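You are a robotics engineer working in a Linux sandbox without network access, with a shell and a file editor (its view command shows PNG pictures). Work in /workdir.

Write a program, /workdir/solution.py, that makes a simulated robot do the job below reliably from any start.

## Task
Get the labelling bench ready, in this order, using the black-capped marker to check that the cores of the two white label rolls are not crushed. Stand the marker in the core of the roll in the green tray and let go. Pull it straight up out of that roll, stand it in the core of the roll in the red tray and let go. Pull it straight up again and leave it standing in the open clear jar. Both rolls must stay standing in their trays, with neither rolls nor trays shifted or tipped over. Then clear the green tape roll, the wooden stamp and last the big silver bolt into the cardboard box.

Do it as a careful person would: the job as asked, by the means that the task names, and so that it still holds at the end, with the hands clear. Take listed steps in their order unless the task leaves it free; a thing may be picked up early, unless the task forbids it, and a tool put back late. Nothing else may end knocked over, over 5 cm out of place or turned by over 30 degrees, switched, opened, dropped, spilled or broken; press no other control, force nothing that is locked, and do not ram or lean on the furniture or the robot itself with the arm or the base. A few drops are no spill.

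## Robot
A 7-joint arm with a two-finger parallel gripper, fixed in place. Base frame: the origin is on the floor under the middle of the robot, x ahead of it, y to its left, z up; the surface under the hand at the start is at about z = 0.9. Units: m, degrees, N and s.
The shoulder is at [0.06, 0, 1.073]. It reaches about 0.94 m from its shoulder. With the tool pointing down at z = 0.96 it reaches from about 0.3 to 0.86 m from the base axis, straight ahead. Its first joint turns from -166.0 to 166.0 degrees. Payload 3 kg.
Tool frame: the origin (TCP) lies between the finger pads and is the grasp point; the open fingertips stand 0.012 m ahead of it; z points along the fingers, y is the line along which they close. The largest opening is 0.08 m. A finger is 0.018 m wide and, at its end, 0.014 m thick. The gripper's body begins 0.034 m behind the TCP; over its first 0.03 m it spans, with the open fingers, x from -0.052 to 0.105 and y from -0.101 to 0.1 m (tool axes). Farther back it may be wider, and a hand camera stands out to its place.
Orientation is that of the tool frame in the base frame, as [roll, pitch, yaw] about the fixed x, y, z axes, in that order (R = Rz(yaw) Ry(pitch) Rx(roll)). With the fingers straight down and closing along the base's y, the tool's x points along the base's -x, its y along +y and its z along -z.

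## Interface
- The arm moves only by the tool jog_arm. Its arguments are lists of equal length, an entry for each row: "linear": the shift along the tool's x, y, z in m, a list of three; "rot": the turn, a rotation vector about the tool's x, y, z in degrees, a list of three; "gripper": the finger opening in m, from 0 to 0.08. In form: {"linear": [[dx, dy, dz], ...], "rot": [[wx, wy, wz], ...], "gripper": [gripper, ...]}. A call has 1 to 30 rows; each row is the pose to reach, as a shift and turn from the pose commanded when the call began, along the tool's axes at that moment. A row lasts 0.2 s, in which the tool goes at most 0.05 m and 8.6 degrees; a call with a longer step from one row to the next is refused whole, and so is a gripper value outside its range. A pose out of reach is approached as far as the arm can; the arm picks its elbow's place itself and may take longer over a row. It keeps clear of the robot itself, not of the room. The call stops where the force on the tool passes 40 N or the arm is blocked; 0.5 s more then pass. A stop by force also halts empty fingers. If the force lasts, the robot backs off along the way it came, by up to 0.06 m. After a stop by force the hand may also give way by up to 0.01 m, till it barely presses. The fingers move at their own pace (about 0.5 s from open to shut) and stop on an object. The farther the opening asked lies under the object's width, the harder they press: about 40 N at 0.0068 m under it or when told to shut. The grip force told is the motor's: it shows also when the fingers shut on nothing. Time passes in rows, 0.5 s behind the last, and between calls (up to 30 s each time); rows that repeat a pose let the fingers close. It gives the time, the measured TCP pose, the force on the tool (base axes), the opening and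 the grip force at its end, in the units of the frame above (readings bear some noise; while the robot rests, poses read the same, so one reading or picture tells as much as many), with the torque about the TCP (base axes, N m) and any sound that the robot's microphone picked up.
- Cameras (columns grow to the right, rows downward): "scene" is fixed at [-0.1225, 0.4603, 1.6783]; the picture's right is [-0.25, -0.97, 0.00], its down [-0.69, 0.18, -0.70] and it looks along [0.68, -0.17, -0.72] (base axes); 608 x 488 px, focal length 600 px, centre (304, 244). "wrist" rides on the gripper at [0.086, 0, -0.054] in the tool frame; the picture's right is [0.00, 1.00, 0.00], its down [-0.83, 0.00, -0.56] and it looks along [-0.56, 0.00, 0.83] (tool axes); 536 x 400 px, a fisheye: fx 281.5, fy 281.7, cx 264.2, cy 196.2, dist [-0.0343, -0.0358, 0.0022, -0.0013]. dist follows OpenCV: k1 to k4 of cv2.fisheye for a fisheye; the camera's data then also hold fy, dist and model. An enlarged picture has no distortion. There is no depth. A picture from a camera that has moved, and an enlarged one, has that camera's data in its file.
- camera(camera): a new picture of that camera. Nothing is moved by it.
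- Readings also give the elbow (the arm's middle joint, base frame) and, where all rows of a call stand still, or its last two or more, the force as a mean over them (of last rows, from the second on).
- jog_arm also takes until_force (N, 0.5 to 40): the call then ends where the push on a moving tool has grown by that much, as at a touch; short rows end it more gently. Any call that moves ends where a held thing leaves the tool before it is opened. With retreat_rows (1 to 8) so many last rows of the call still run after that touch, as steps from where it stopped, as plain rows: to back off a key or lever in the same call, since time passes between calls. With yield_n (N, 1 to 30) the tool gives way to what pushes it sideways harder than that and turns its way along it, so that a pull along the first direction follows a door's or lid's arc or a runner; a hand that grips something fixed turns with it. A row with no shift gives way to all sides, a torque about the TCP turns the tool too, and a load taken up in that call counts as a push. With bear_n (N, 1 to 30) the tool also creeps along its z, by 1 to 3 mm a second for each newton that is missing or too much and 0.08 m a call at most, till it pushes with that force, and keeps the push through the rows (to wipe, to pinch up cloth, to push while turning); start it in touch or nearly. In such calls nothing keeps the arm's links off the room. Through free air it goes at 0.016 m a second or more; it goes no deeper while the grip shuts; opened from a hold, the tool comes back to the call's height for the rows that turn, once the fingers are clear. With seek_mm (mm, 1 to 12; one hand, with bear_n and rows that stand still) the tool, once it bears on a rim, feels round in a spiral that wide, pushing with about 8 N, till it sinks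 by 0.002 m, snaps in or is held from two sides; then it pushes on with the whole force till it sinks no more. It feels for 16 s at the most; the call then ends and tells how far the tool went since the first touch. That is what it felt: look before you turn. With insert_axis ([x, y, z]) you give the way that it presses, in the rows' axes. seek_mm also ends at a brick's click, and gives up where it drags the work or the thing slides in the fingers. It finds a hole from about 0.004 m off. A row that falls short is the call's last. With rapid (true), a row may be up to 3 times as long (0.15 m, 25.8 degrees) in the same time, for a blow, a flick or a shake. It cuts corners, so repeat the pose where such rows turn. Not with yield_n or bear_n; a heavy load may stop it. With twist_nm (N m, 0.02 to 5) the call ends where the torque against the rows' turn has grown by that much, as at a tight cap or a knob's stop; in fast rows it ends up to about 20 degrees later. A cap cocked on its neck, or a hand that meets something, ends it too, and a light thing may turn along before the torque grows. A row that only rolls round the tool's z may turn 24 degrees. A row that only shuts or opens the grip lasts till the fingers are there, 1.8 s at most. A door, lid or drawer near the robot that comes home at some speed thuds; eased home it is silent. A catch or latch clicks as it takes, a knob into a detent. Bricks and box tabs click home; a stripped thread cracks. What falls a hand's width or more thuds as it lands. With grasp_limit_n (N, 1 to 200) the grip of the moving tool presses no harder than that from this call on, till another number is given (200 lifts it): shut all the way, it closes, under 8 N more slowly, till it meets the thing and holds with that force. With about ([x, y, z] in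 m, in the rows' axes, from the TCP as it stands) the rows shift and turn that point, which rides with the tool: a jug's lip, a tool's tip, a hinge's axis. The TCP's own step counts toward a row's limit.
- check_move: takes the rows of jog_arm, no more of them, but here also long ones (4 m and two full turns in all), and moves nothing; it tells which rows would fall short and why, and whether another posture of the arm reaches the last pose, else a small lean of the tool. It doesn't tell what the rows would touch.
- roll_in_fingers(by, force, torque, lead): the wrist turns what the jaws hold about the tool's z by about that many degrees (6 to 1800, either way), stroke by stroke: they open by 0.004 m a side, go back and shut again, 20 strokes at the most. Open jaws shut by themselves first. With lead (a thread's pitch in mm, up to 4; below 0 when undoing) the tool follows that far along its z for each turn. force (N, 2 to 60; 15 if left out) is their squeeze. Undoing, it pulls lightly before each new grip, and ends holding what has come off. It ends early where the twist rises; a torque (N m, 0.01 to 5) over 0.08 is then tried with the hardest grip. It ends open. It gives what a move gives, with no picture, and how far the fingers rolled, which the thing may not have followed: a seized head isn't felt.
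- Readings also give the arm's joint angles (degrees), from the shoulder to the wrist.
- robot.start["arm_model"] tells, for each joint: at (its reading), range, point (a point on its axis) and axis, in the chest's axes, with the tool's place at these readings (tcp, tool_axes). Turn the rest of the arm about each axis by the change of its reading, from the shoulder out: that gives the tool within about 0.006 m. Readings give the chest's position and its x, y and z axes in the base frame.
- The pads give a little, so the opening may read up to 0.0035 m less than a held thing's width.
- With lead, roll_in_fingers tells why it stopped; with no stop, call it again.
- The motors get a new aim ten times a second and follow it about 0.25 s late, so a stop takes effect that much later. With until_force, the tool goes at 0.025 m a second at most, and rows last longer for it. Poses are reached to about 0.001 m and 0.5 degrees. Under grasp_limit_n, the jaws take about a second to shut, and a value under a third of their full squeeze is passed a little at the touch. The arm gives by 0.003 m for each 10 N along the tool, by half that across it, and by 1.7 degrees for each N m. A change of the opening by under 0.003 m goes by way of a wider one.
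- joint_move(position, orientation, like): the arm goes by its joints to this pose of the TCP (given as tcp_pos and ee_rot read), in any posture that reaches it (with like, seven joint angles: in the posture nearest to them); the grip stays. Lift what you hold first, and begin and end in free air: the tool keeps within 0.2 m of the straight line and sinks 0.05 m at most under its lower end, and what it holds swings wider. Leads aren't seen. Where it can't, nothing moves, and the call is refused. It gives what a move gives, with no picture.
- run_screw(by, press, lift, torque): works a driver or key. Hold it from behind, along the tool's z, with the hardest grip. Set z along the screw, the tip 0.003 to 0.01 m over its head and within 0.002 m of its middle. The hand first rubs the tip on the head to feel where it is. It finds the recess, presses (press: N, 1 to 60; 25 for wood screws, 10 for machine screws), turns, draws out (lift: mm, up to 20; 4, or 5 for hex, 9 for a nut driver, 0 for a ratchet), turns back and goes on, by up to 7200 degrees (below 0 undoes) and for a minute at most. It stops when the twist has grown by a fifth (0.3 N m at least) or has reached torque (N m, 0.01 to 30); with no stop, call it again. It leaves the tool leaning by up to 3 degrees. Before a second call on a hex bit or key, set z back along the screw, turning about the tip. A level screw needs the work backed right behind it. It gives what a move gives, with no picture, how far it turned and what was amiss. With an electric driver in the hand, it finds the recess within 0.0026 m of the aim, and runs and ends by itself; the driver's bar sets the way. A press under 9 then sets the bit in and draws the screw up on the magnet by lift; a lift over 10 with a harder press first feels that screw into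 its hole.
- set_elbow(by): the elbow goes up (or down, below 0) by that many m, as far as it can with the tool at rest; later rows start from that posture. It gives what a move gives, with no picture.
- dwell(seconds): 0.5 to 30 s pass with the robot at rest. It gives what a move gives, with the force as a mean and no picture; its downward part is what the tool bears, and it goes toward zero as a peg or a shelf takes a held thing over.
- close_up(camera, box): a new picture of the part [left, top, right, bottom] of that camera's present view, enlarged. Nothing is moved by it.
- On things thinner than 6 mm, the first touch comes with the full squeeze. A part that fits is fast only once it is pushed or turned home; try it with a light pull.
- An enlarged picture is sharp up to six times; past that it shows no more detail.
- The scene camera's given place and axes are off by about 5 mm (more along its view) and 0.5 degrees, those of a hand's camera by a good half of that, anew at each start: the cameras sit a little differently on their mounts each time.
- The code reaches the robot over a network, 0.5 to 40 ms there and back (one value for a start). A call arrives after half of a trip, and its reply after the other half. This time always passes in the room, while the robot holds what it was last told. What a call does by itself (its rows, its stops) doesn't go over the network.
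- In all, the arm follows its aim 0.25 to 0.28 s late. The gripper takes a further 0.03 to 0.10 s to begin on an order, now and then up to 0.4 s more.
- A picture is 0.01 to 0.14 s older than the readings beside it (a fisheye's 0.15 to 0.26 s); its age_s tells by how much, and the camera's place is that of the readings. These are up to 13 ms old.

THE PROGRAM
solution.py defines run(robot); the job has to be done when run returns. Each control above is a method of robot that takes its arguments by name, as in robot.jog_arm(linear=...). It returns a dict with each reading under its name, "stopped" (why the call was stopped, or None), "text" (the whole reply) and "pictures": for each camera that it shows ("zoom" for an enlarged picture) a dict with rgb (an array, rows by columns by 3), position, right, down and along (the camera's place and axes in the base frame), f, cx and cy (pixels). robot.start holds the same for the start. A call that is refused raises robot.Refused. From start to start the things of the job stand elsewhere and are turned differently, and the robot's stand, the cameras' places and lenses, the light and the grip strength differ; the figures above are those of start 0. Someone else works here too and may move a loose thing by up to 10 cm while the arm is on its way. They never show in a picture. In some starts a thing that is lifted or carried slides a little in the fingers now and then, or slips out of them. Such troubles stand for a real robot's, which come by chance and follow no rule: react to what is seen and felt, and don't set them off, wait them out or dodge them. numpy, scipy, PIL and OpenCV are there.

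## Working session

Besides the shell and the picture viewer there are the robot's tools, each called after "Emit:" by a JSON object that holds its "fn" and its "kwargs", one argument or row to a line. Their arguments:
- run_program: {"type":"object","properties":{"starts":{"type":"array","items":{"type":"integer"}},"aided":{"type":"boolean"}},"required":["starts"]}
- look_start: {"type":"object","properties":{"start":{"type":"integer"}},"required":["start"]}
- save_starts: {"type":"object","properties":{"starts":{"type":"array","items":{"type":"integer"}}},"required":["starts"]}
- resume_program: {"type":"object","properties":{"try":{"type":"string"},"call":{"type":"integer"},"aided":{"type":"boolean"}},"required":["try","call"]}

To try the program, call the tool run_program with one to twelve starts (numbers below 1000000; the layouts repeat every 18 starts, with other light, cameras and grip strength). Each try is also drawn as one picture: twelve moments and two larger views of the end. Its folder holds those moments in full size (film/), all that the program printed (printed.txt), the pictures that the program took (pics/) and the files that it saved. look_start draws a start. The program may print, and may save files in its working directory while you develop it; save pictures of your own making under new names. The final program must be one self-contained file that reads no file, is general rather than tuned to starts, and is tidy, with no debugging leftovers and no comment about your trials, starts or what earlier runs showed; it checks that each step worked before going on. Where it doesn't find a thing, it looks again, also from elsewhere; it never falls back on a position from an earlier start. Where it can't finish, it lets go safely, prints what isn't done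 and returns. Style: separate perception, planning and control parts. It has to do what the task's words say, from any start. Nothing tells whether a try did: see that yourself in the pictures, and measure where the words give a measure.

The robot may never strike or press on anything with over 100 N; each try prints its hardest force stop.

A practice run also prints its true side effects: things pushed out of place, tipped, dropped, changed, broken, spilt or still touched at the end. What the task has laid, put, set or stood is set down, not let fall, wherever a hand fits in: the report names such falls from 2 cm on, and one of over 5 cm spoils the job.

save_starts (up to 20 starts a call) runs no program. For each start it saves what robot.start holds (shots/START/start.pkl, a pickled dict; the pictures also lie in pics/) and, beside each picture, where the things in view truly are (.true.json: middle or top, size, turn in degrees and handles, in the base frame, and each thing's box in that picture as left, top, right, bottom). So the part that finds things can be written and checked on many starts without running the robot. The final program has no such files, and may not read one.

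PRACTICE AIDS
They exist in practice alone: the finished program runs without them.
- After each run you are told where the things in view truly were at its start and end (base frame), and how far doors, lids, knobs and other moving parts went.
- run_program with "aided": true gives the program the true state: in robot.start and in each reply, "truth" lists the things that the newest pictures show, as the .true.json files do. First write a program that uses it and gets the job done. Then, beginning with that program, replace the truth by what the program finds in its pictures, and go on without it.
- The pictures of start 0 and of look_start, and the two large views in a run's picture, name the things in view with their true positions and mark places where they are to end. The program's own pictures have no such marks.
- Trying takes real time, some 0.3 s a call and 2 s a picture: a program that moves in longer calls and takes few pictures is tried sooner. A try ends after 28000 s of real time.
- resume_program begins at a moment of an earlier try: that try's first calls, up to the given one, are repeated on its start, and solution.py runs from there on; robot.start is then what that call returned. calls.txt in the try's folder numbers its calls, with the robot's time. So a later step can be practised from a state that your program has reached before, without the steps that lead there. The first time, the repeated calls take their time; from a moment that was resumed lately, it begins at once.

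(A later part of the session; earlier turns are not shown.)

```bash
cd /workdir && cat src/a_geometry.py
```

```text
"""Gets the labelling bench ready.

The marker is stood in the roll in the green tray, then in the roll in the red tray, then in the
jar; after that the tape, the stamp and the bolt go into the cardboard box.

The parts, in order: geometry, shapes, perception, planning, control, the job. Lengths are in
metres, and angles are in radians unless they are named as degrees.
"""
import functools
import itertools
from dataclasses import dataclass, field

import cv2
import numpy as np
from scipy.ndimage import map_coordinates
from scipy.optimize import least_squares, minimize
from scipy.spatial import ConvexHull, cKDTree
from scipy.spatial.transform import Rotation

# ==================================================================================================
# Geometry
# ==================================================================================================

X, Y, UP = np.eye(3)
NOMINAL_BENCH = 0.9


class Setback(Exception):
    """A step did not work out as planned; it may be tried again after a new look."""


class Pose:
    """A place p and an orientation R, whose columns are the frame's axes."""

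    def __init__(self, p=(0, 0, 0), R=np.eye(3)):
        self.p, self.R = np.array(p, float), np.array(R, float)

    def __matmul__(self, other):
        return Pose(self.apply(other.p), self.R @ other.R)

    def apply(self, points):
        return np.asarray(points) @ self.R.T + self.p

    def local(self, points):
        return (np.asarray(points) - self.p) @ self.R

    def inverse(self):
        return Pose(-self.p @ self.R, self.R.T)

    def shifted(self, by):
        return Pose(self.p + by, self.R)

    def at_height(self, z):
        return Pose([self.p[0], self.p[1], z], self.R)


def turn(rotvec):
    return cv2.Rodrigues(np.array(rotvec, float))[0]


def rotvec(R):
    return Rotation.from_matrix(R).as_rotvec()


def unit(v):
    return v / (np.linalg.norm(v, axis=-1, keepdims=True) + 1e-12)


def wrap(angle):
    return (angle + np.pi) % (2 * np.pi) - np.pi


def heading(v):
    return np.arctan2(v[1], v[0])


def swing(a, b):
    """The rotation vector of the shortest turn from direction a to direction b."""
    axis = np.cross(a, b)
    return unit(axis) * np.arctan2(np.linalg.norm(axis), a @ b)


def angle_between(A, B):
    return np.arccos(np.clip((np.trace(A.T @ B) - 1) / 2, -1, 1))


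def full_circle(count):
    return np.arange(count) * 2 * np.pi / count


def tool_down(yaw, lean=0.0):
    """Fingers down with the camera's side toward yaw; a lean above 0 raises the camera."""
    return turn(UP * yaw) @ np.diag([1.0, -1.0, -1.0]) @ turn(Y * lean)


def circle(radius, z, count=20):
    angles = full_circle(count)
    return np.column_stack([radius * np.cos(angles), radius * np.sin(angles), np.full(count, z)])


def drum(radius, low, high):
    return np.vstack([circle(radius, low), circle(radius, high)])


def ball(radius, z):
    return np.vstack([circle(radius * np.cos(a), z + radius * np.sin(a), 12)
                      for a in np.radians([-75, -45, -15, 15, 45, 75])])


def block(xs, ys, zs):
    return np.array(list(itertools.product(xs, ys, zs)), float)


def surface_points(corners, spacing=0.002):
    """Points spread over the surface of the convex hull of some corners."""
    points = []
    for a, b, c in corners[ConvexHull(corners, qhull_options="QJ").simplices]:
        n = int(max(np.linalg.norm(b - a), np.linalg.norm(c - a)) / spacing) + 1
        i, j = np.triu_indices(n + 1)
        points.append(a + np.outer(i / n, b - a) + np.outer((n - j) / n, c - a))
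    points = np.vstack(points)
    return points[np.unique(np.round(points / spacing), axis=0, return_index=True)[1]]


def top_points(points, cell=0.004):
    """Of all the points over each cell of the bench, the highest."""
    points = points[np.argsort(-points[:, 2])]
    cells = np.round(points[:, :2] / cell) @ [1, 1e5]
    return points[np.unique(cells, return_index=True)[1]]


# ==================================================================================================
# Shapes of the things and of the hand
# ==================================================================================================

@dataclass
class Shape:
    """Convex parts, each with the colour that it shows (None: any), drawn in this order."""
    parts: list
    level: float                    # height over the bench at which views from above agree best
    period: int = 360               # degrees of yaw after which it looks the same; 0 if round
    rests: list = field(default_factory=lambda: [Pose()])   # the ways it can rest on the bench
    least_match: float = 0.5
    solid: list = None              # the parts that the hand must avoid, if other than those seen
    on_wood: bool = False           # told from look-alikes by having bare bench round it

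    def corners(self):
        return np.vstack(self.solid or [corners for _, corners in self.parts])

    def surface(self):
        return np.vstack([surface_points(c) for c in self.solid or [c for _, c in self.parts]])

    def colours(self):
        return list(dict.fromkeys(colour for colour, _ in self.parts if colour))


@dataclass
class Thing:
    shape: Shape
    pose: Pose
    match: float = 1.0

    @property
    def parts(self):
        return [(colour, self.pose.apply(corners)) for colour, corners in self.shape.parts]

    @property
    def middle(self):
        corners = self.shape.corners
        return self.pose.apply((corners.min(0) + corners.max(0)) / 2)

    def top(self):
        return top_points(self.pose.apply(self.shape.surface))


def resting(parts, rotation):
    """The pose of some parts that are turned and then set on the origin."""
    corners = np.vstack([corners for _, corners in parts]) @ rotation.T
    middle = (corners.min(0) + corners.max(0)) / 2
    return Pose([-middle[0], -middle[1], -corners[:, 2].min()], rotation)


def box_sides():
    """The four walls and the four flaps of the cardboard box."""
    sides = []
    for out, half, quarter_turns in ((0.064, 0.0465, 0), (0.0465, 0.064, 1),
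                                     (0.064, 0.0465, 2), (0.0465, 0.064, 3)):
        wall = block([out - 0.003, out], [-half, half], [0, 0.05])
        flap = block([out - 0.003, out], [0.002 - half, half - 0.002], [0.05, BOX_TOP])
        flap[flap[:, 2] > 0.06, 0] += 0.0115
        sides += [side @ turn(UP * quarter_turns * np.pi / 2).T for side in (wall, flap)]
    return sides


def tray_shape(colour):
    tray = block([-0.0525, 0.0525], [-0.0375, 0.0375], [0, 0.028])
    return Shape([(colour, tray), (None, drum(0.033, 0, ROLL_TOP))], 0.02, 180, solid=[tray])


# The marker's and the bolt's z runs along them: from tail to cap, and from tip to head.
MARKER_LENGTH, TAIL_END, CAP_START = 0.135, 0.0085, 0.0865
BARREL_RADIUS, CAP_RADIUS = 0.008, 0.009
ROLL_RADIUS, CORE_EDGE, ROLL_TOP, TRAY_FLOOR = 0.030, 0.0135, 0.062, 0.004
JAR_RING, JAR_TOP, JAR_FLOOR = 0.0665, 0.083, 0.003
BOX_INSIDE, BOX_FLOOR, BOX_TOP = np.array([0.061, 0.0435]), 0.003, 0.088
KNOB_HEIGHT = 0.061

MARKER_PARTS = [("dark", drum(BARREL_RADIUS, 0, TAIL_END)),
                ("white", drum(BARREL_RADIUS, TAIL_END, CAP_START)),
                ("dark", drum(CAP_RADIUS, CAP_START, MARKER_LENGTH))]
BOLT_PARTS = [("grey", drum(0.005, 0, 0.051)), ("grey", drum(0.009, 0.051, 0.058))]
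STAMP_PARTS = [("brown", block([-0.030, 0.030], [-0.014, 0.014], [0.002, 0.018])),
               ("brown", drum(0.009, 0.018, 0.05)), ("brown", ball(0.017, KNOB_HEIGHT))]
TAPE_PARTS = [("green", drum(0.031, 0, 0.019)), ("not green", circle(0.017, 0.019))]
ROLL = Shape([("cream", circle(ROLL_RADIUS, ROLL_TOP)), ("not cream", circle(CORE_EDGE, ROLL_TOP))],
             ROLL_TOP, 0, solid=[drum(ROLL_RADIUS, 0, ROLL_TOP)])

SHAPES = {
    "green tray": tray_shape("green"),
    "red tray": tray_shape("red"),
    "green roll": ROLL,
    "red roll": ROLL,
    "jar": Shape([("blue", circle(0.0325, JAR_RING, 32)), (None, circle(0.028, JAR_RING, 32)),
                  ("not blue", circle(0.025, JAR_RING))],
                 JAR_RING, 0, least_match=0.3, solid=[drum(0.038, 0, JAR_TOP)]),
    "box": Shape([("brown", corners) for corners in
                  box_sides() + [block([-0.064, 0.064], [-0.0465, 0.0465], [0, BOX_FLOOR])]],
                 0.05, 180, solid=box_sides()),
    "marker": Shape(MARKER_PARTS, 0.009, rests=[resting(MARKER_PARTS, turn(Y * np.pi / 2))],
                    least_match=0.4),
    "tape": Shape(TAPE_PARTS, 0.017, 0),
    "stamp": Shape(STAMP_PARTS, 0.02, 180, least_match=0.45),
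    "bolt": Shape(BOLT_PARTS, 0.007, rests=[resting(BOLT_PARTS, turn(Y * np.radians(86)))],
                  least_match=0.38, on_wood=True),
}

OPEN, FINGERTIP, FINGER_HALF_WIDTH = 0.08, 0.012, 0.009
CAMERA_PLACE = np.array([0.086, 0.0, -0.055])
HAND_BODY = [((-0.021, 0.021), (-0.102, 0.102), (-0.070, -0.034)),      # palm
             ((-0.031, 0.031), (-0.102, 0.102), (-0.115, -0.070)),      # housing
             ((-0.045, 0.045), (-0.102, 0.102), (-0.160, -0.105)),      # flange and handle
             ((-0.048, 0.048), (-0.048, 0.048), (-0.290, -0.160)),      # last link
             ((-0.052, -0.021), (-0.018, 0.018), (-0.078, -0.034)),     # block opposite the camera
             ((0.075, 0.108), (-0.014, 0.014), (-0.078, -0.040)),       # camera
             ((0.031, 0.080), (-0.008, 0.008), (-0.095, -0.060))]       # camera's stalk


def finger_spans(opening):
    """Both fingers as boxes in the tool frame: (x span, y span, z span) each."""
    sections = ((FINGER_HALF_WIDTH, 0.016, (0.0, FINGERTIP)), (0.010, 0.021, (-0.014, 0.0)),
                (0.011, 0.026, (-0.034, -0.014)))
    return [((-half, half), sorted([side * opening / 2, side * (opening / 2 + thickness)]), zs)
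            for half, thickness, zs in sections for side in (-1, 1)]
```

```bash
cd /workdir && cat src/b_perception.py
```

```text
# ==================================================================================================
# Perception: pictures and colours
# ==================================================================================================

def ramp(value, zero, one):
    return np.clip((value - zero) / (one - zero), 0, 1)


def colour_maps(rgb):
    """How well each pixel shows each colour, from 0 to 1, judged against the bench's wood."""
    logs = np.log(cv2.GaussianBlur(rgb.astype(np.float32), (0, 0), 0.7) + 6)
    tones = np.dstack([logs[..., 0] - logs[..., 1], logs[..., 1] - logs[..., 2], logs.mean(2)])
    wood = np.array([0.14, 0.23, 4.9], np.float32)
    for tolerance in ([0.09, 0.13, 0.9], [0.05, 0.08, 0.7]):
        woody = (np.abs(tones - wood) < tolerance).all(2)
        if woody.mean() > 0.02:
            wood = np.median(tones[woody], axis=0)
    red, yellow, light = np.moveaxis(tones - wood, 2, 0)
    paleness = -(0.11 * red + 0.19 * yellow) / 0.048        # 0 on wood, 1 on white, grey or black
    maps = {"green": ramp(red, -0.16, -0.34) * ramp(yellow, -0.12, -0.02),
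            "red": ramp(red - yellow, 0.25, 0.5),
            "blue": ramp(red + yellow, -0.33, -0.55) * ramp(yellow, -0.1, -0.2)}
    plain = (1 - maps["green"]) * (1 - maps["red"]) * ramp(red + yellow, -0.9, -0.6)
    maps["brown"] = ramp(red + yellow, 0.1, 0.26) * ramp(red, 0.03, 0.09) * plain
    maps["grey"] = ramp(paleness, 0.25, 0.65) * plain
    maps["white"] = maps["grey"] * ramp(light, -0.7, -0.35)
    maps["dark"] = ramp(light + 0.6 * (1 - np.clip(paleness, 0, 1)), -0.3, -0.7) * plain
    maps["cream"] = ramp(red, -0.03, -0.07) * ramp(light, -0.35, -0.05) * plain
    maps["wood"] = ramp(np.abs(red), 0.09, 0.05) * ramp(np.abs(yellow - 0.02), 0.15, 0.09)
    maps["clutter"] = 1 - np.maximum(maps["wood"], maps["brown"])
    for colour in ("green", "blue", "cream"):
        maps["not " + colour] = 1 - maps[colour]
    return maps


class Grid:
    """Square cells on a level plane round a middle."""

    def __init__(self, middle, reach, cell, z):
        self.cell, self.z, self.size = cell, z, 2 * int(reach / cell) + 1
        self.origin = np.array(middle[:2]) - cell * (self.size // 2)

    def points(self):
        return self.place(np.dstack(np.meshgrid(np.arange(self.size), np.arange(self.size))))

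    def place(self, cells):
        xy = self.origin + self.cell * np.asarray(cells)
        return np.concatenate([xy, np.full_like(xy[..., :1], self.z)], axis=-1)

    def cells(self, points):
        return (points[..., :2] - self.origin) / self.cell


def fill_hull(image, points, value):
    hull = cv2.convexHull(np.round(np.clip(points, -2e4, 2e4) * 16).astype(np.int32))
    cv2.fillConvexPoly(image, hull, value, cv2.LINE_8, 4)


def disc(radius):
    return cv2.getStructuringElement(cv2.MORPH_ELLIPSE, (2 * radius + 1, 2 * radius + 1))


class View:
    """A picture with its camera's geometry; mount corrects how the camera sits on the hand."""

    def __init__(self, picture, mount=Pose(), tool=None, opening=OPEN):
        self.rgb, self.tool, self.opening = picture["rgb"], tool, opening
        self.focal = np.array([picture["f"], picture.get("fy", picture["f"])])
        self.centre = np.array([picture["cx"], picture["cy"]])
        self.fisheye = picture.get("dist")
        axes = np.column_stack([picture["right"], picture["down"], picture["along"]])
        self.given = Pose(picture["position"], Rotation.from_matrix(axes).as_matrix())
        self.camera = self.given @ mount

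    def colours(self):
        return colour_maps(self.rgb)

    def clear(self):
        """1 where the picture shows the room, 0 on the hand and on the lens's dark rim."""
        clear = np.ones(self.rgb.shape[:2], np.uint8)
        if self.fisheye is not None:
            rows, columns = np.indices(clear.shape)
            clear &= np.hypot(columns - self.centre[0], rows - self.centre[1]) < 0.92 * self.focal[0]
            for xs, ys, zs in finger_spans(self.opening) + HAND_BODY[:1]:
                points = block(xs, np.linspace(*ys, 15), zs)
                outline = self.project(self.tool.apply(points)).reshape(2, 15, 2, 2)
                for i in range(14):
                    fill_hull(clear, outline[:, i:i + 2].reshape(-1, 2), 0)
        return cv2.erode(clear, disc(4), borderValue=0).astype(np.float32)

    def _stretch(self, angle):
        return 1 + np.polyval([*self.fisheye[::-1], 0], angle ** 2)

    def project(self, points):
        local = self.camera.local(points)
        if self.fisheye is None:
            return self.centre + self.focal * local[..., :2] / np.maximum(local[..., 2:], 1e-3)
        across = np.linalg.norm(local[..., :2], axis=-1, keepdims=True) + 1e-12
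        angle = np.minimum(np.arctan2(across, local[..., 2:]), 1.3)
        return self.centre + self.focal * local[..., :2] * angle * self._stretch(angle) / across

    def cast(self, points, z):
        """Where the lines of sight through the points meet a level plane."""
        rays = points - self.camera.p
        return self.camera.p + rays * (z - self.camera.p[2]) / np.minimum(rays[..., 2:], -1e-3)

    def top_views(self, images, grid):
        """Images of this view as they would look painted on a grid."""
        pixels = self.project(grid.points).astype(np.float32)
        return [cv2.remap(image, pixels, None, cv2.INTER_LINEAR) for image in images]

    def weight(self, points):
        """How finely this view resolves the bench at the points."""
        rays = self.camera.p - points
        return np.maximum(rays[..., 2], 0) / np.linalg.norm(rays, axis=-1) ** 3

    def unhidden(self, things):
        """The clear part of the picture without what these things cover."""
        covered = np.zeros(self.clear.shape, np.uint8)
        for thing in things:
            for corners in thing.shape.solid or [corners for _, corners in thing.shape.parts]:
                points = thing.pose.apply(corners)
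                if self.camera.local(points)[:, 2].min() > 0.01:
                    fill_hull(covered, self.project(points), 1)
        return self.clear * (1 - cv2.dilate(covered, disc(2)))


# ==================================================================================================
# Perception: the hand camera's mount and the bench's height, from the wood's grain
# ==================================================================================================

PATCH, SEARCH = 13, 11


def grain(view, grid):
    """The wood's pattern from above, and where whole patches of it are to be seen."""
    wood = cv2.morphologyEx(view.colours["wood"], cv2.MORPH_CLOSE, disc(2)) * view.clear
    light, wood = view.top_views([np.log(view.rgb.astype(np.float32).mean(2) + 4), wood], grid)
    pattern = cv2.GaussianBlur(light, (0, 0), 1) - cv2.GaussianBlur(light, (0, 0), 4)
    whole = cv2.erode(np.uint8(wood > 0.5), np.ones((2 * PATCH + 9,) * 2), borderValue=0)
    border = PATCH + SEARCH
    return pattern, np.pad(whole[border:-border, border:-border], border)


def patch_shift(first, second, x, y):
    """How far the patch of one pattern at (x, y) lies shifted in another; None if unsure."""
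    def around(image, reach):
        return image[y - reach:y + reach + 1, x - reach:x + reach + 1]
    likeness = cv2.matchTemplate(around(second, PATCH + SEARCH), around(first, PATCH),
                                 cv2.TM_CCOEFF_NORMED).astype(float)
    j, i = np.unravel_index(likeness.argmax(), likeness.shape)
    if likeness[j, i] < 0.7 or min(i, j) == 0 or max(i, j) == 2 * SEARCH:
        return None
    peak = likeness[j - 1:j + 2, i - 1:i + 2]
    slope = np.array([peak[1, 2] - peak[1, 0], peak[2, 1] - peak[0, 1]]) / 2
    mixed = (peak[0, 0] + peak[2, 2] - peak[0, 2] - peak[2, 0]) / 4
    bend = np.array([[np.diff(peak[1], 2)[0], mixed], [mixed, np.diff(peak[:, 1], 2)[0]]])
    if np.linalg.eigvalsh(bend).max() > -0.005:
        return None
    return np.array([i, j]) - SEARCH - np.linalg.solve(bend, slope)


def calibrate(views, middle):
    """The mount correction and bench height under which the views agree on the wood's grain."""
    grid = Grid(middle, 0.42, 0.00125, NOMINAL_BENCH)
    grains = [grain(view, grid) for view in views]
    sightings = []
    for (a, (first, in_a)), (b, (second, in_b)) in itertools.combinations(zip(views, grains), 2):
        spots = cv2.goodFeaturesToTrack(first, 60, 0.02, 16, mask=in_a & in_b, blockSize=13)
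        for x, y in [] if spots is None else spots[:, 0].astype(int):
            shift = patch_shift(first, second, x, y)
            if shift is not None:
                sightings.append([(view.given.p, view.given.R, view.camera.local(grid.place(cell)))
                                  for view, cell in ((a, [x, y]), (b, shift + [x, y]))])
    if len(sightings) < 30:
        return Pose(), NOMINAL_BENCH
    places, axes, rays = (np.array([[side[k] for side in pair] for pair in sightings])
                          for k in range(3))
    expected_error = np.array([0.005] * 3 + [0.01] * 3 + [0.003])

    def disagreement(x):
        origins = places + axes @ x[:3]
        along = np.einsum("nsij,nsj->nsi", axes @ turn(x[3:6]), rays)
        spots = origins + along * (NOMINAL_BENCH + x[6] - origins[..., 2:]) / along[..., 2:]
        return np.append((spots[:, 0, :2] - spots[:, 1, :2]) / 0.0005, x / expected_error)

    x = least_squares(disagreement, np.zeros(7), loss="soft_l1", x_scale=1e-3).x
    return Pose(x[:3], turn(x[3:6])), NOMINAL_BENCH + x[6]


# ==================================================================================================
# Perception: finding things by their colours and outlines
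# ==================================================================================================

def draw_parts(shape, pose, size, to_cells):
    """A picture of a shape: 0 round it, k on its k-th colour and 255 where any colour will do."""
    labels = np.zeros((size, size), np.uint8)
    for colour, corners in shape.parts:
        label = shape.colours.index(colour) + 1 if colour else 255
        fill_hull(labels, to_cells(pose.apply(corners)), label)
    return labels


def surround(labels, width):
    return (cv2.dilate(np.uint8(labels > 0), disc(width)) > 0) & (labels == 0)


def mean_under(image, stencil):
    return cv2.filter2D(image, -1, np.float32(stencil / max(1, stencil.sum())))


def colour_layers(view, mask, shape, grid):
    """On a grid: the shape's colours, then what should not be round each, then what is seen."""
    def unwanted(colour):
        if colour.startswith("not"):
            return 0 * mask
        return view.colours["clutter" if shape.on_wood else colour]
    images = [view.colours[c] for c in shape.colours] + [unwanted(c) for c in shape.colours]
    return np.array(view.top_views([image * mask for image in images] + [mask], grid))


def rough_poses(views, masks, shape, bench, near, reach, count):
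    """The best few poses of a shape on the bench, from a joint top view of the views."""
    size = np.linalg.norm(np.ptp(shape.corners, axis=0)) / 2 + 0.015
    grid = Grid(near, reach + size, 0.002, bench + shape.level)
    total = sum(colour_layers(view, mask, shape, grid) * view.weight(grid.points)
                for view, mask in zip(views, masks))
    wanted, unwanted = np.split(np.float32(total[:-1] / (total[-1] + 1e-3)), 2)
    unwanted[:, total[-1] < 0.1] = 0.7
    within = np.linalg.norm(grid.points[..., :2] - near[:2], axis=2) <= reach
    stencil = Grid([0, 0], size, grid.cell, 0)
    found = []
    for rest, degrees in itertools.product(shape.rests, range(0, shape.period or 1, 10)):
        pose = Pose(R=turn(UP * np.radians(degrees))) @ rest
        labels = draw_parts(shape, pose, stencil.size, stencil.cells)
        scores = [mean_under(wanted[k], labels == k + 1)
                  - 0.7 * mean_under(unwanted[k], surround(labels, 5)) for k in range(len(wanted))]
        score = (np.mean(scores, axis=0) + np.min(scores, axis=0)) * within
        for _ in range(2):
            _, best, _, cell = cv2.minMaxLoc(score)
            found.append((best, pose.shifted([*grid.place(cell)[:2], bench])))
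            cv2.circle(score, cell, 15, 0, -1)
    poses = []
    for score, pose in sorted(found, key=lambda entry: -entry[0]):
        if score > 0.2 and all(np.linalg.norm(pose.p - other.p) > 0.025
                               or angle_between(pose.R, other.R) > 0.8 for other in poses):
            poses.append(pose)
        if len(poses) == count:
            break
    return poses


class OutlineFit:
    """Compares a shape's outline with the colours that some views show near a pose."""

    def __init__(self, views, masks, shape, pose):
        self.shape, self.start, self.middle = shape, pose, Thing(shape, pose).middle
        self.layers, corners = [], pose.apply(shape.corners)
        for view, mask in zip(views, masks):
            if view.camera.p[2] < corners[:, 2].max() + 0.02:
                continue
            reach = np.abs(view.cast(corners, self.middle[2]) - self.middle).max() + 0.025
            grid = Grid(self.middle, reach, reach / 90, self.middle[2])
            images = colour_layers(view, mask, shape, grid)
            self.layers.append((view, grid, view.weight(self.middle) * grid.cell ** 2,
                                *np.split(images[:-1], 2), images[-1]))

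    def _drawn(self, pose):
        for view, grid, *rest in self.layers:
            yield draw_parts(self.shape, pose, grid.size,
                             lambda points: grid.cells(view.cast(points, grid.z))), grid, *rest

    def overlap(self, pose):
        """The area that shows its right colour, less the area that does not."""
        return sum(weight * np.sum((2 * image - seen)[labels == k + 1])
                   for labels, _, weight, wanted, _, seen in self._drawn(pose)
                   for k, image in enumerate(wanted))

    def match(self, pose):
        """Near 1 if each part shows its colour and the surround does not; None if out of sight."""
        sums = np.zeros((len(self.shape.colours), 4))
        least_hidden = np.ones(len(sums))
        for labels, grid, weight, wanted, unwanted, seen in self._drawn(pose):
            ring = surround(labels, max(2, round(0.008 / grid.cell)))
            for k in range(len(sums)):
                part = labels == k + 1
                sums[k] += weight * np.array([wanted[k][part].sum(), seen[part].sum(),
                                              unwanted[k][ring].sum(), seen[ring].sum()])
                least_hidden[k] = min(least_hidden[k], 1 - seen[part].sum() / max(1, part.sum()))
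        if least_hidden.max() > 0.55:
            return None
        return np.min(sums[:, 0] / sums[:, 1] - 0.7 * sums[:, 2] / (sums[:, 3] + 1e-12))

    def best(self, motions):
        """The best fit that the motions (rows of a shift and a turn, as first steps) allow."""
        def moved(amounts):
            motion = amounts @ motions
            rotation = turn(motion[3:])
            return Pose(self.middle + motion[:3] - rotation @ self.middle, rotation) @ self.start

        amounts = np.zeros(len(motions))
        for step in (1.0, -0.4):
            simplex = amounts + step * np.eye(len(motions) + 1, len(motions), -1)
            amounts = minimize(lambda a: -self.overlap(moved(a)), amounts, method="Nelder-Mead",
                               options={"initial_simplex": simplex, "xatol": 0.05, "fatol": 1,
                                        "maxfev": 40 * len(motions)}).x
        return Thing(self.shape, moved(amounts), self.match(moved(amounts)) or 0.0)


MOTIONS = np.diag([0.004, 0.004, 0.004, 0.1, 0.1, 0.1])


def find_on_bench(views, shape, bench, near, reach, others=()):
    """The thing of this shape that rests within reach of a place, or None."""
    masks = [view.unhidden(others) for view in views]
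    motions = MOTIONS[[0, 1, 5] if shape.period else [0, 1]]
    fits = [OutlineFit(views, masks, shape, pose).best(motions)
            for pose in rough_poses(views, masks, shape, bench, near, reach, 3)]
    best = max(fits, key=lambda thing: thing.match, default=None)
    return best if best and best.match >= shape.least_match else None


def survey_bench(views, bench, middle, things):
    """The top points of whatever large and grey stands on the bench, and the bare bench's."""
    grid = Grid(middle, 0.7, 0.008, bench)
    greys = [cv2.morphologyEx(np.maximum(view.colours["grey"], view.colours["dark"]),
                              cv2.MORPH_CLOSE, disc(2)) for view in views]
    masks = [view.unhidden(things) for view in views]

    def share(images, z):
        level = Grid(middle, 0.7, grid.cell, z)
        shown, seen = np.sum([view.top_views([image * mask, mask], level)
                              for view, image, mask in zip(views, images, masks)], axis=0)
        return shown, seen

    wood, seen = share([view.colours["wood"] for view in views], bench)
    bare = cv2.morphologyEx(np.uint8((wood > 0.6 * seen) & (seen > 0.9)), cv2.MORPH_OPEN, disc(2))
    if not bare.any():
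        raise Setback("the bench is not in sight")
    _, regions = cv2.connectedComponents(cv2.dilate(bare, disc(4)))
    bare &= regions == np.bincount(regions[bare > 0]).argmax()
    on_bench = np.zeros_like(bare)
    fill_hull(on_bench, cv2.boxPoints(cv2.minAreaRect(cv2.findNonZero(bare))), 1)
    grey, seen = share(greys, bench)
    standing = np.uint8((seen - grey < 0.5) & (seen > 0.5)) & cv2.erode(on_bench, disc(2))
    standing = cv2.morphologyEx(standing, cv2.MORPH_OPEN, disc(3)) > 0
    heights = np.zeros(standing.shape)
    for height in np.arange(0.02, 0.31, 0.02):
        heights[standing] = height
        grey, seen = share(greys, bench + height)
        standing &= seen - grey < 0.5
    tops = grid.points + heights[..., None] * UP
    return tops[heights > 0], grid.points[bare > 0]


# ==================================================================================================
# Perception: the marker in the fingers and in its holders
# ==================================================================================================

def marker_edges(pose, eye):
    """Points on the marker's visible edges, and for each a direction that crosses its edge."""
    axis = pose.R[:, 2]
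    offset = eye - pose.p - (eye - pose.p) @ axis * axis
    front = unit(offset)
    side = np.cross(axis, front)
    points, tangents, signs = [], [], []
    cosine = BARREL_RADIUS / np.linalg.norm(offset)
    for hand, s in itertools.product((-1, 1), np.linspace(TAIL_END + 0.003, CAP_START - 0.003, 14)):
        rim = cosine * front + hand * np.sqrt(1 - cosine ** 2) * side
        points.append(pose.p + s * axis + BARREL_RADIUS * rim)
        tangents.append(axis)
        signs.append(0)
    for (s, radius, sign), angle in itertools.product(
            ((TAIL_END, BARREL_RADIUS, 1), (CAP_START, CAP_RADIUS, -1)), np.linspace(-0.8, 0.8, 9)):
        points.append(pose.p + s * axis + radius * (np.cos(angle) * front + np.sin(angle) * side))
        tangents.append(np.cos(angle) * side - np.sin(angle) * front)
        signs.append(sign)
    return np.array(points), np.array(tangents), np.array(signs)


def snap_to_edges(view, image, pose, reach):
    """Where the picture shows the marker's edges: pixels, normals and each edge's strength."""
    points, tangents, signs = marker_edges(pose, view.camera.p)
    pixels = view.project(points)
    normals = unit(view.project(points + 1e-4 * tangents) - pixels) @ [[0, 1], [-1, 0]]
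    toward_cap = view.project(points + 1e-4 * pose.R[:, 2]) - pixels
    normals[(signs != 0) & (np.sum(normals * toward_cap, axis=1) < 0)] *= -1
    steps = np.arange(-reach, reach + 0.1, 0.25)
    samples = (pixels[:, None] + steps[:, None] * normals[:, None])[..., ::-1].transpose(2, 0, 1)
    slopes = np.gradient([map_coordinates(channel, samples, order=1, mode="nearest")
                          for channel in image], 0.25, axis=2)
    strength = np.where(signs[:, None] == 0, np.linalg.norm(slopes, axis=0),
                        np.maximum(signs[:, None] * slopes.sum(0), 0))
    strength *= map_coordinates(view.clear, samples, order=0) * np.exp(-0.3 * (steps / reach) ** 2)
    near_peak = np.maximum(strength - 0.7 * strength.max(1, keepdims=True), 0)
    near_peak *= np.abs(steps - steps[strength.argmax(1), None]) < 2
    shifts = near_peak @ steps / (near_peak.sum(1) + 1e-9)
    return pixels + shifts[:, None] * normals, normals, ramp(strength.max(1), 2, 8)


def fit_marker(view, guess):
    """The held marker's pose near a guess, and the share of its edges that the picture bears out."""
    image = np.moveaxis(cv2.GaussianBlur(view.rgb.astype(np.float32), (0, 0), 0.8), 2, 0)
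    tool = view.tool
    held = tool.inverse() @ guess
    expected_slip = np.array([0.01, 0.002, 0.01, 0.04, 0.3, 0.04])

    def slipped(x):
        return tool @ Pose(x[:3], turn(x[3:])) @ held

    def misses(x):
        points = marker_edges(slipped(x), view.camera.p)[0]
        return np.sum((view.project(points) - edges) * normals, axis=1)

    x = np.zeros(6)
    for reach in (16, 8, 4, 3):
        edges, normals, trust = snap_to_edges(view, image, slipped(x), reach)
        x = least_squares(lambda x: np.append(trust * misses(x) * 6 / reach, x / expected_slip), x,
                          loss="cauchy", x_scale=expected_slip, max_nfev=15).x
    borne_out = (np.abs(misses(x)) < 1) & (trust > 0.5)
    signs = marker_edges(guess, view.camera.p)[2]
    return slipped(x), np.mean([borne_out[signs == sign].mean() for sign in (-1, 0, 1)])


def find_held_marker(view, held):
    """Where the marker sits in the tool frame, starting from where it sat; None if not seen."""
    fits = []
    for pivot, slide in itertools.product((0, -0.2, 0.2, -0.4, 0.4), (0, -0.008, 0.008)):
        guess = view.tool @ Pose(R=turn(Y * pivot)) @ held @ Pose(UP * slide)
        fits.append(fit_marker(view, guess))
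        if fits[-1][1] > 0.85:
            break
    pose, share = max(fits, key=lambda fit: fit[1])
    return view.tool.inverse() @ pose if share > 0.5 else None


def find_standing_marker(view, foot, rim, most_lean):
    """The marker standing on a foot point in a holder of some rim height, or None."""
    shape = SHAPES["marker"]
    showing = Shape([("white", drum(BARREL_RADIUS, min(rim, 0.06) + 0.006, CAP_START)),
                     shape.parts[2]], 0)
    pivot = foot + UP * rim * 0.45
    fit = OutlineFit([view], [view.clear], showing, Pose(foot))

    def leaning(tilt):
        rotation = turn([*tilt, 0])
        return Pose(pivot + rotation @ (foot - pivot), rotation)

    tilts = [np.zeros(2)] + [lean * np.array([np.cos(a), np.sin(a)]) for a in full_circle(12)
                             for lean in np.arange(most_lean, 0, -0.07)]
    tilt = max(tilts, key=lambda tilt: fit.overlap(leaning(tilt)))
    found = OutlineFit([view], [view.clear], showing, leaning(tilt)).best(MOTIONS[[0, 1, 3, 4]] / 2)
    return Thing(shape, found.pose, found.match) if found.match > 0.3 else None
```

```bash
cd /workdir && cat src/c_planning.py src/d_control.py
```

```text
# ==================================================================================================
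# Planning: the arm's reach and the room that it needs
# ==================================================================================================

class Kinematics:
    """The arm's joints, as robot.start describes them."""

    def __init__(self, start):
        model = start["arm_model"]
        chest = Pose(start["chest position"], np.transpose(start["chest axes"]))
        self.home = np.radians(model["at"])
        self.low, self.high = np.radians(np.add(model["range"], [10, -10])).T
        self.low[3] = np.radians(46)        # straighter than this, the elbow has no reach in hand
        self.points = chest.apply(model["point"])
        self.axes = unit(np.array(model["axis"])) @ chest.R.T
        self.tool = chest @ Pose(model["tcp"], np.transpose(model["tool_axes"]))
        self.shoulder = self.points[0]

    def forward(self, joints):
        """The tool's pose, and a point and the direction of each joint's axis."""
        moved, points, axes = Pose(), [], []
        for point, axis, angle in zip(self.points, self.axes, joints - self.home):
            points.append(moved.apply(point))
            axes.append(moved.R @ axis)
            rotation = turn(axis * angle)
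            moved = moved @ Pose(point - rotation @ point, rotation)
        return moved @ self.tool, np.array(points), np.array(axes)

    def solve(self, target, joints, steps=30):
        """Joint angles for a pose, found from a posture near it; None if it is out of reach."""
        for _ in range(steps):
            tool, points, axes = self.forward(joints)
            miss = np.append(target.p - tool.p, 0.3 * cv2.Rodrigues(target.R @ tool.R.T)[0])
            if np.linalg.norm(miss) < 0.001:
                return joints
            jacobian = np.hstack([np.cross(axes, tool.p - points), 0.3 * axes]).T
            step = jacobian.T @ np.linalg.solve(jacobian @ jacobian.T + 4e-4 * np.eye(6), miss)
            joints = np.clip(joints + step / max(1, np.abs(step).max() / 0.4), self.low, self.high)
        return None

    def polar(self, point):
        offset = point[:2] - self.shoulder[:2]
        return np.linalg.norm(offset), heading(offset)

    def from_polar(self, radius, azimuth, z):
        return np.append(self.shoulder[:2] + radius * np.array([np.cos(azimuth), np.sin(azimuth)]), z)

    def posture(self, target):
        """An easy, elbow-up posture for a pose; None if it is out of reach."""
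        wrist = target.p - 0.207 * target.R[:, 2]
        if np.linalg.norm(wrist - self.shoulder) > 0.8:
            return None
        azimuth = self.polar(wrist)[1]
        roll = wrap(azimuth + np.pi - tool_angles(target.R)[0] + np.pi / 4) - np.pi / 4
        return self.solve(target, np.array([azimuth, 0.3, 0, 1.6, 0, 1.2, roll]))

    def link_boxes(self, joints):
        """The wrist and the forearm as boxes."""
        tool, points, axes = self.forward(joints)
        frames = [Pose(points[5], np.column_stack([np.cross(axes[5], along), axes[5], along]))
                  for along in (tool.R[:, 2], axes[4])]
        toward_hand = sorted([0, frames[0].local(tool.p)[0]])
        return (boxes_at(frames[0], [(toward_hand, (-0.055, 0.055), (-0.055, 0.055))])
                + boxes_at(frames[1], [((-0.055, 0.055), (-0.06, 0.13), (-0.38, 0.055))]))


def tool_angles(R):
    """A tool orientation as its yaw, and the swing that then tips it from straight down."""
    tilt = swing(-UP, R[:, 2])
    return heading(turn(-tilt) @ R[:, 0]), tilt


def boxes_at(pose, spans):
    """Boxes, given by their spans in a frame, as (middle, axes, half sizes)."""
    return [(pose.apply(np.mean(span, axis=1)), pose.R, np.ptp(span, axis=1) / 2) for span in spans]


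def hand_boxes(pose, opening, load=None):
    boxes = boxes_at(pose, HAND_BODY + finger_spans(opening))
    if load:
        corners = load.shape.corners
        boxes += boxes_at(pose @ load.pose, [np.column_stack([corners.min(0), corners.max(0)])])
    return boxes


class Obstacles:
    """The bench and the top points of all that stands on it; below them nothing is free."""

    def __init__(self, bench, points):
        self.bench, self.points = bench, points
        self.tree = cKDTree(points[:, :2])

    def lift_needed(self, boxes, margin, over_bench=0.0):
        """How far some boxes must rise to keep a margin; below 0 if they may sink that far."""
        middles, axes, halves = (np.array(column) for column in zip(*boxes))
        extents = np.einsum("bij,bj->bi", np.abs(axes), halves + margin)
        depths = np.einsum("bj,bj->b", np.abs(axes[:, 2]), halves)
        lift = np.max(self.bench + over_bench - middles[:, 2] + depths)
        nearby = self.tree.query_ball_point(middles[:, :2], extents[:, :2].max(1), p=np.inf)
        for middle, R, half, near in zip(middles, axes, halves + margin, nearby):
            if near:
                local = (self.points[near] - middle) @ R
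                up = np.where(np.abs(R[2]) < 1e-6, 1e-6, R[2])
                through, span = local / up, half / np.abs(up)
                enter, leave = (through - span).max(1), (through + span).min(1)
                lift = max(lift, leave[enter < leave].max(initial=-1))
        return lift

    def crowding(self, boxes, margins=(0.003, 0.006, 0.011, 0.018)):
        """0 if boxes can come down to their place with room to spare, more if tight, else inf."""
        for missing, margin in zip(range(len(margins), 0, -1), margins):
            if self.lift_needed(boxes, margin) > 0:
                return np.inf if margin == margins[0] else missing ** 2 / 3
        return 0.0


def reachable(kinematics, obstacles, pose, rise):
    """Whether the arm can take a pose, and the same pose higher up, with its links free."""
    joints = kinematics.posture(pose)
    return (joints is not None and kinematics.solve(pose.shifted(UP * rise), joints) is not None
            and obstacles.lift_needed(kinematics.link_boxes(joints), 0.01, 0.03) <= 0)


def plan_route(kinematics, obstacles, start, joints, goal, opening, load):
    """Poses that lead from above start, over all obstacles, to above goal; None if there are none."""
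    (radius, azimuth), (end_radius, end_azimuth) = kinematics.polar(start.p), kinematics.polar(goal.p)
    (yaw, tilt), (end_yaw, end_tilt) = tool_angles(start.R), tool_angles(goal.R)
    sweep, spin = wrap(end_azimuth - azimuth), wrap(end_yaw - yaw)
    spins = [spin, spin - np.copysign(2 * np.pi, spin)]
    for (inward, upright), spin in itertools.product(((0, 0), (0.08, 0.7), (0.18, 1)), spins):
        travel = abs(sweep) * max(radius, end_radius) + abs(end_radius - radius) + 2 * inward
        turning = abs(spin) + (1 + upright) * np.linalg.norm(end_tilt - tilt)
        shares = np.linspace(0, 1, 3 + int(max(travel / 0.025, turning / 0.09)))
        path = []
        for t in shares:
            bulge = np.sin(np.pi * t)
            r = radius + t * (end_radius - radius)
            place = kinematics.from_polar(max(r - inward * bulge, min(r, 0.4)), azimuth + t * sweep,
                                          start.p[2] + t * (goal.p[2] - start.p[2]))
            tipped = turn((tilt + t * (end_tilt - tilt)) * (1 - upright * bulge))
            path.append(Pose(place, tipped @ tool_down(yaw + t * spin)))
        lifts = np.array([max(0, obstacles.lift_needed(hand_boxes(pose, opening, load), 0.015, 0.02))
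                          for pose in path])
        if max(lifts[0], lifts[-1]) < 0.2 and lifts.max() < 0.12 + max(lifts[0], lifts[-1]) + inward:
            path = [pose.shifted(UP * lift) for pose, lift in zip(path, arch_over(lifts))]
            if can_follow(kinematics, obstacles, joints, path + [goal]):
                return path
    return None


def arch_over(heights):
    """The lowest arch without dips that passes over all the heights."""
    arch = heights.copy()
    for a, b in itertools.combinations(range(len(heights)), 2):
        arch[a:b + 1] = np.maximum(arch[a:b + 1], np.linspace(heights[a], heights[b], b - a + 1))
    return arch


def can_follow(kinematics, obstacles, joints, path):
    for pose in path:
        joints = kinematics.solve(pose, joints, 12)
        if joints is None or obstacles.lift_needed(kinematics.link_boxes(joints), 0.005, 0.02) > 0:
            return False
    return True


def viewpoints(kinematics, obstacles, point, distance, yaw, opening, load, leans=(0, 12, -12, 24)):
    """Free poses from which the hand's camera sees a point, those nearest to a yaw first."""
    sight = unit(np.array([-0.42, 0.3 if load else 0.0, 0.9]))      # past a load, to one side
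    choices = itertools.product(wrap(full_circle(12)), enumerate(leans), (0, 0.06, 0.12))
    for spin, (_, lean), extra in sorted(choices, key=lambda c: abs(c[0]) + c[1][0] + 15 * c[2]):
        R = tool_down(yaw + spin, np.radians(lean))
        pose = Pose(point - R @ (CAMERA_PLACE + (distance + extra) * sight), R)
        if (obstacles.lift_needed(hand_boxes(pose, opening, load), 0.02, 0.03) <= 0
                and reachable(kinematics, obstacles, pose, 0.02)):
            yield pose


# ==================================================================================================
# Planning: how to take hold of things and where to put them
# ==================================================================================================

HOVER = 0.09


@dataclass
class Choice:
    """A pose of the tool for taking or leaving something; the lower its cost, the better."""
    pose: Pose
    opening: float
    cost: float


def feasible(kinematics, obstacles, choices, rise, load=None):
    """The choices that are free from above and within reach, best first."""
    for choice in choices:
        choice.cost += obstacles.crowding(hand_boxes(choice.pose, choice.opening, load))
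    for choice in sorted(choices, key=lambda choice: choice.cost):
        if choice.cost < np.inf and reachable(kinematics, obstacles, choice.pose, rise):
            yield choice


def fingertip_drop(R, opening):
    """How far the lowest corner of the fingers lies below the TCP."""
    return np.abs(R[2]) @ [FINGER_HALF_WIDTH, opening / 2 + 0.016, FINGERTIP]


def rod_grasps(point, direction, bench, opening, leans, rolls):
    """Grasps across a lying rod at a point, with the camera toward direction.

    leans and rolls (about the rod) map degrees to costs.
    """
    across = unit(np.cross(direction, UP))
    level = np.column_stack([direction, across, np.cross(direction, across)])
    for (lean, lean_cost), (roll, roll_cost) in itertools.product(leans.items(), rolls.items()):
        rolled = level @ turn(X * np.radians(roll))
        R, away = rolled @ turn(Y * np.radians(lean)), -rolled[:, 2]
        shift = max(0, bench + 0.0012 + fingertip_drop(R, opening) - point[2]) / away[2]
        on_pads = np.abs(away @ R) @ [FINGER_HALF_WIDTH, 0, FINGERTIP] - shift
        if on_pads > 0.0025:
            yield Choice(Pose(point + shift * away, R), opening, lean_cost + roll_cost)


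def marker_grasps_to_stand(marker, bench):
    """Leaning grasps on a lying marker's cap, so that a quarter turn stands it on its tail."""
    return [choice for along, cost in ((0.116, 0), (0.124, 0.6))
            for choice in rod_grasps(marker.pose.apply(UP * along), -marker.pose.R[:, 2], bench, 0.038,
                                     {38: cost, 32: cost + 0.7, 26: cost + 2}, {0: 0, -5: 1, 5: 1})]


def marker_grasps_to_shift(marker, bench):
    """Any grasps on a lying marker, for laying it down elsewhere."""
    return [choice for along, side, opening in itertools.product(
                (0.072, 0.055, 0.04, 0.025, 0.105, 0.12), (-1, 1), (0.038, 0.028))
            for choice in rod_grasps(marker.pose.apply(UP * along), side * marker.pose.R[:, 2], bench,
                                     opening, {0: 20 * abs(along - 0.072) + (opening < 0.03),
                                               15: 2, -15: 2, 30: 3}, {0: 0, -8: 2, 8: 2})]


def marker_grasps_from_above(marker, holder):
    """Grasps on a standing marker's cap that set it upright in its holder as they close."""
    cap = marker.pose.apply(UP * (MARKER_LENGTH - 0.014))
    choices = []
    for yaw in full_circle(24):
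        R = tool_down(yaw)
        lean = (cap - holder.pose.p) @ R
        shift = lean[1] - np.clip(lean[1], -0.002, 0.002)
        choices.append(Choice(Pose(cap - shift * R[:, 1], R), 0.07, 100 * abs(lean[0])))
    return choices


LEANS = {0: 0, 10: 0.6, -10: 0.6, 19: 1.4, -19: 1.6, 28: 2.4}


def bolt_grasps(bolt, bench):
    return [choice for along, side in itertools.product((0.033, 0.022), (-1, 1))
            for choice in rod_grasps(bolt.pose.apply(UP * along), side * bolt.pose.R[:, 2], bench, 0.03,
                                     {lean: cost + (along < 0.03) for lean, cost in LEANS.items()},
                                     {0: 0, -4: 2, 4: 2})]


def tape_grasps(tape, bench):
    """Grasps on the tape's wall, with one finger in its hole."""
    choices = []
    for yaw, (lean, cost), side in itertools.product(full_circle(24), LEANS.items(), (-1, 1)):
        R = tool_down(yaw, np.radians(lean))
        place = tape.pose.apply(UP * 0.006) + side * 0.023 * R[:, 1] + UP * fingertip_drop(R, 0)
        choices.append(Choice(Pose(place, R), 0.032, cost))
    return choices


def stamp_grasps(stamp, bench):
    """Grasps on the stamp's knob, best with the fingers closing along its base."""
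    knob = stamp.pose.apply(UP * KNOB_HEIGHT)
    return [Choice(Pose(knob - 0.003 * R[:, 2], R), 0.056, cost + abs(R[:, 0] @ stamp.pose.R[:, 0]))
            for yaw, (lean, cost) in itertools.product(full_circle(24), LEANS.items())
            for R in [tool_down(yaw, np.radians(lean))]]


def marker_stands(held, foot, now):
    """Tool poses that stand the held marker upright on a foot point, nearest to now first."""
    upright = turn(swing(now.R @ held.pose.R[:, 2], UP)) @ now.R
    return [Choice(Pose(foot - R @ held.pose.p, R), 0.05, abs(spin) / 2)
            for spin in wrap(full_circle(24)) for R in [turn(UP * spin) @ upright]]


def marker_layings(held, now, bare, bench):
    """Tool poses that lay the held marker on wide bare bench, and the marker's poses there."""
    tree = cKDTree(bare[:, :2])
    lying = now @ held.pose
    flat = turn(swing(lying.R[:, 2], unit(lying.R[:, 2] * [1, 1, 0])))
    spots = bare[np.unique(np.round(bare[:, :2] / 0.04), axis=0, return_index=True)[1]]
    for spot, spin in itertools.product(spots[np.argsort(np.linalg.norm(spots - now.p, axis=1))],
                                        wrap(full_circle(8))):
        R = turn(UP * spin) @ flat @ lying.R
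        marker = Thing(held.shape, Pose(spot + UP * CAP_RADIUS - R[:, 2] * MARKER_LENGTH / 2, R))
        room = marker.pose.apply(np.outer(np.linspace(0, MARKER_LENGTH, 6), UP))[:, None] + circle(0.03, 0, 8)
        if tree.query(room[..., :2])[0].max() < 0.008:
            yield marker.pose @ held.pose.inverse(), marker


def box_placements(held, lean, most_tilt, opening, box, contents, obstacles, keep_room):
    """Tool poses that leave the held thing in the box, each as low as the hand can go."""
    body = held.pose.apply(held.shape.corners)
    middle = body.mean(0)
    spots = block(np.linspace(-0.045, 0.045, 19), np.linspace(-0.03, 0.03, 11), [0])
    others = cKDTree(box.pose.local(np.vstack([thing.top for thing in contents] + [np.zeros(3)]))[:, :2])
    outline = top_points(held.pose.apply(held.shape.surface) @ tool_down(0, lean).T, 0.008) @ tool_down(0, lean)
    choices = []
    leans = [lean] + [a for a in np.radians(list(LEANS)) if 0.05 < abs(a - lean) <= most_tilt]
    for yaw, new_lean in itertools.product(full_circle(24), leans):
        R = tool_down(yaw, new_lean)
        spread = (body - middle) @ R.T @ box.pose.R
        to_walls = np.minimum(BOX_INSIDE - spots[:, :2] - spread[:, :2].max(0),
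                              BOX_INSIDE + spots[:, :2] + spread[:, :2].min(0)).min(1)
        inside, to_walls = spots[to_walls > 0.004], to_walls[to_walls > 0.004]
        footprint = (outline - middle) @ R.T @ box.pose.R
        to_others = others.query((inside[:, None] + footprint)[..., :2])[0].min(1, initial=1)
        costs = (0.012 / np.minimum(to_walls, 0.012) + 0.024 / np.clip(to_others, 0.003, 0.008) - 4
                 + keep_room * 150 * (0.025 - np.minimum(np.abs(inside[:, 0]), 0.025)))
        for k in np.argsort(costs)[:40:4]:
            on_floor = box.pose.apply(inside[k] + UP * (BOX_FLOOR - spread[:, 2].min()))
            pose = Pose(on_floor - R @ middle, R)
            fall = max(0, obstacles.lift_needed(hand_boxes(pose, opening), 0.003))
            choices.append((Choice(pose.shifted(UP * fall), opening,
                                   costs[k] + 300 * fall + 2 * abs(new_lean - lean)), fall))
    return sorted(choices, key=lambda entry: entry[0].cost)


# ==================================================================================================
# Control
# ==================================================================================================

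class Arm:
    """Moves the arm and the fingers, and takes the hand camera's pictures."""

    MOST_ROWS = 30
    FULL_GRIP = 200

    def __init__(self, robot):
        self.robot, self.reading = robot, robot.start
        self.opening = OPEN

    @property
    def pose(self):
        return Pose(self.reading["tcp_pos"],
                    Rotation.from_euler("xyz", self.reading["ee_rot"], degrees=True).as_matrix())

    @property
    def joints(self):
        return np.radians(self.reading["joint angles"])

    @property
    def width(self):
        return self.reading["gripper_width"]

    def _jog(self, poses, **options):
        here = self.pose
        try:
            self.reading = self.robot.jog_arm(
                linear=[here.local(pose.p).tolist() for pose in poses],
                rot=[np.degrees(rotvec(here.R.T @ pose.R)).tolist() for pose in poses],
                gripper=[self.opening] * len(poses), **options)
        except self.robot.Refused as refusal:
            raise Setback(f"a move was refused: {refusal}") from refusal
        return self.reading["stopped"]

    def _send(self, poses, step, **options):
        """Goes through poses in rows no longer than step; tells why it stopped early, if it did."""
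        rows, last = [], self.pose
        for pose in poses:
            shift, spin = pose.p - last.p, rotvec(last.R.T @ pose.R)
            count = 1 + int(max(np.linalg.norm(shift) / step, np.linalg.norm(spin) / 0.125))
            rows += [Pose(last.p + t * shift, last.R @ turn(t * spin))
                     for t in np.arange(1, count + 1) / count]
            last = pose
        for first in range(0, len(rows), self.MOST_ROWS):
            stopped = self._jog(rows[first:first + self.MOST_ROWS], **options)
            if stopped:
                return stopped
        return None

    def follow(self, poses, step=0.04):
        stopped = self._send(poses, step)
        miss = np.linalg.norm(self.pose.p - poses[-1].p)
        if stopped or miss > 0.015 or angle_between(self.pose.R, poses[-1].R) > 0.09:
            raise Setback(f"a move fell short ({stopped or 'out of reach'})")

    def move(self, pose, step=0.04):
        self.follow([pose], step)

    def rise(self, by, step=0.02):
        self.move(self.pose.shifted(UP * by), step)

    def settle(self, pose):
        """Goes to a pose as exactly as the arm can."""
        for _ in range(4):
            if np.linalg.norm(self.pose.p - pose.p) < 7e-4 and angle_between(self.pose.R, pose.R) < 0.005:
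                return
            self.move(pose, 0.015)

    def feel(self, pose, step=0.004, force=3.0):
        """Goes slowly to a pose; True if it touched something on the way."""
        return bool(self._send([pose], step, until_force=force))

    def set_fingers(self, opening, force=FULL_GRIP):
        self.opening = opening
        self._jog([self.pose], grasp_limit_n=force)

    def grip(self):
        """Closes gently, so that the thing can settle between the pads, and then firmly."""
        self.set_fingers(0.0, 6)
        self.set_fingers(0.0)

    def look(self, mount):
        self.reading = self.robot.dwell(seconds=0.5)
        picture = self.robot.camera(camera="wrist")["pictures"]["wrist"]
        return View(picture, mount, self.pose, self.width)
```

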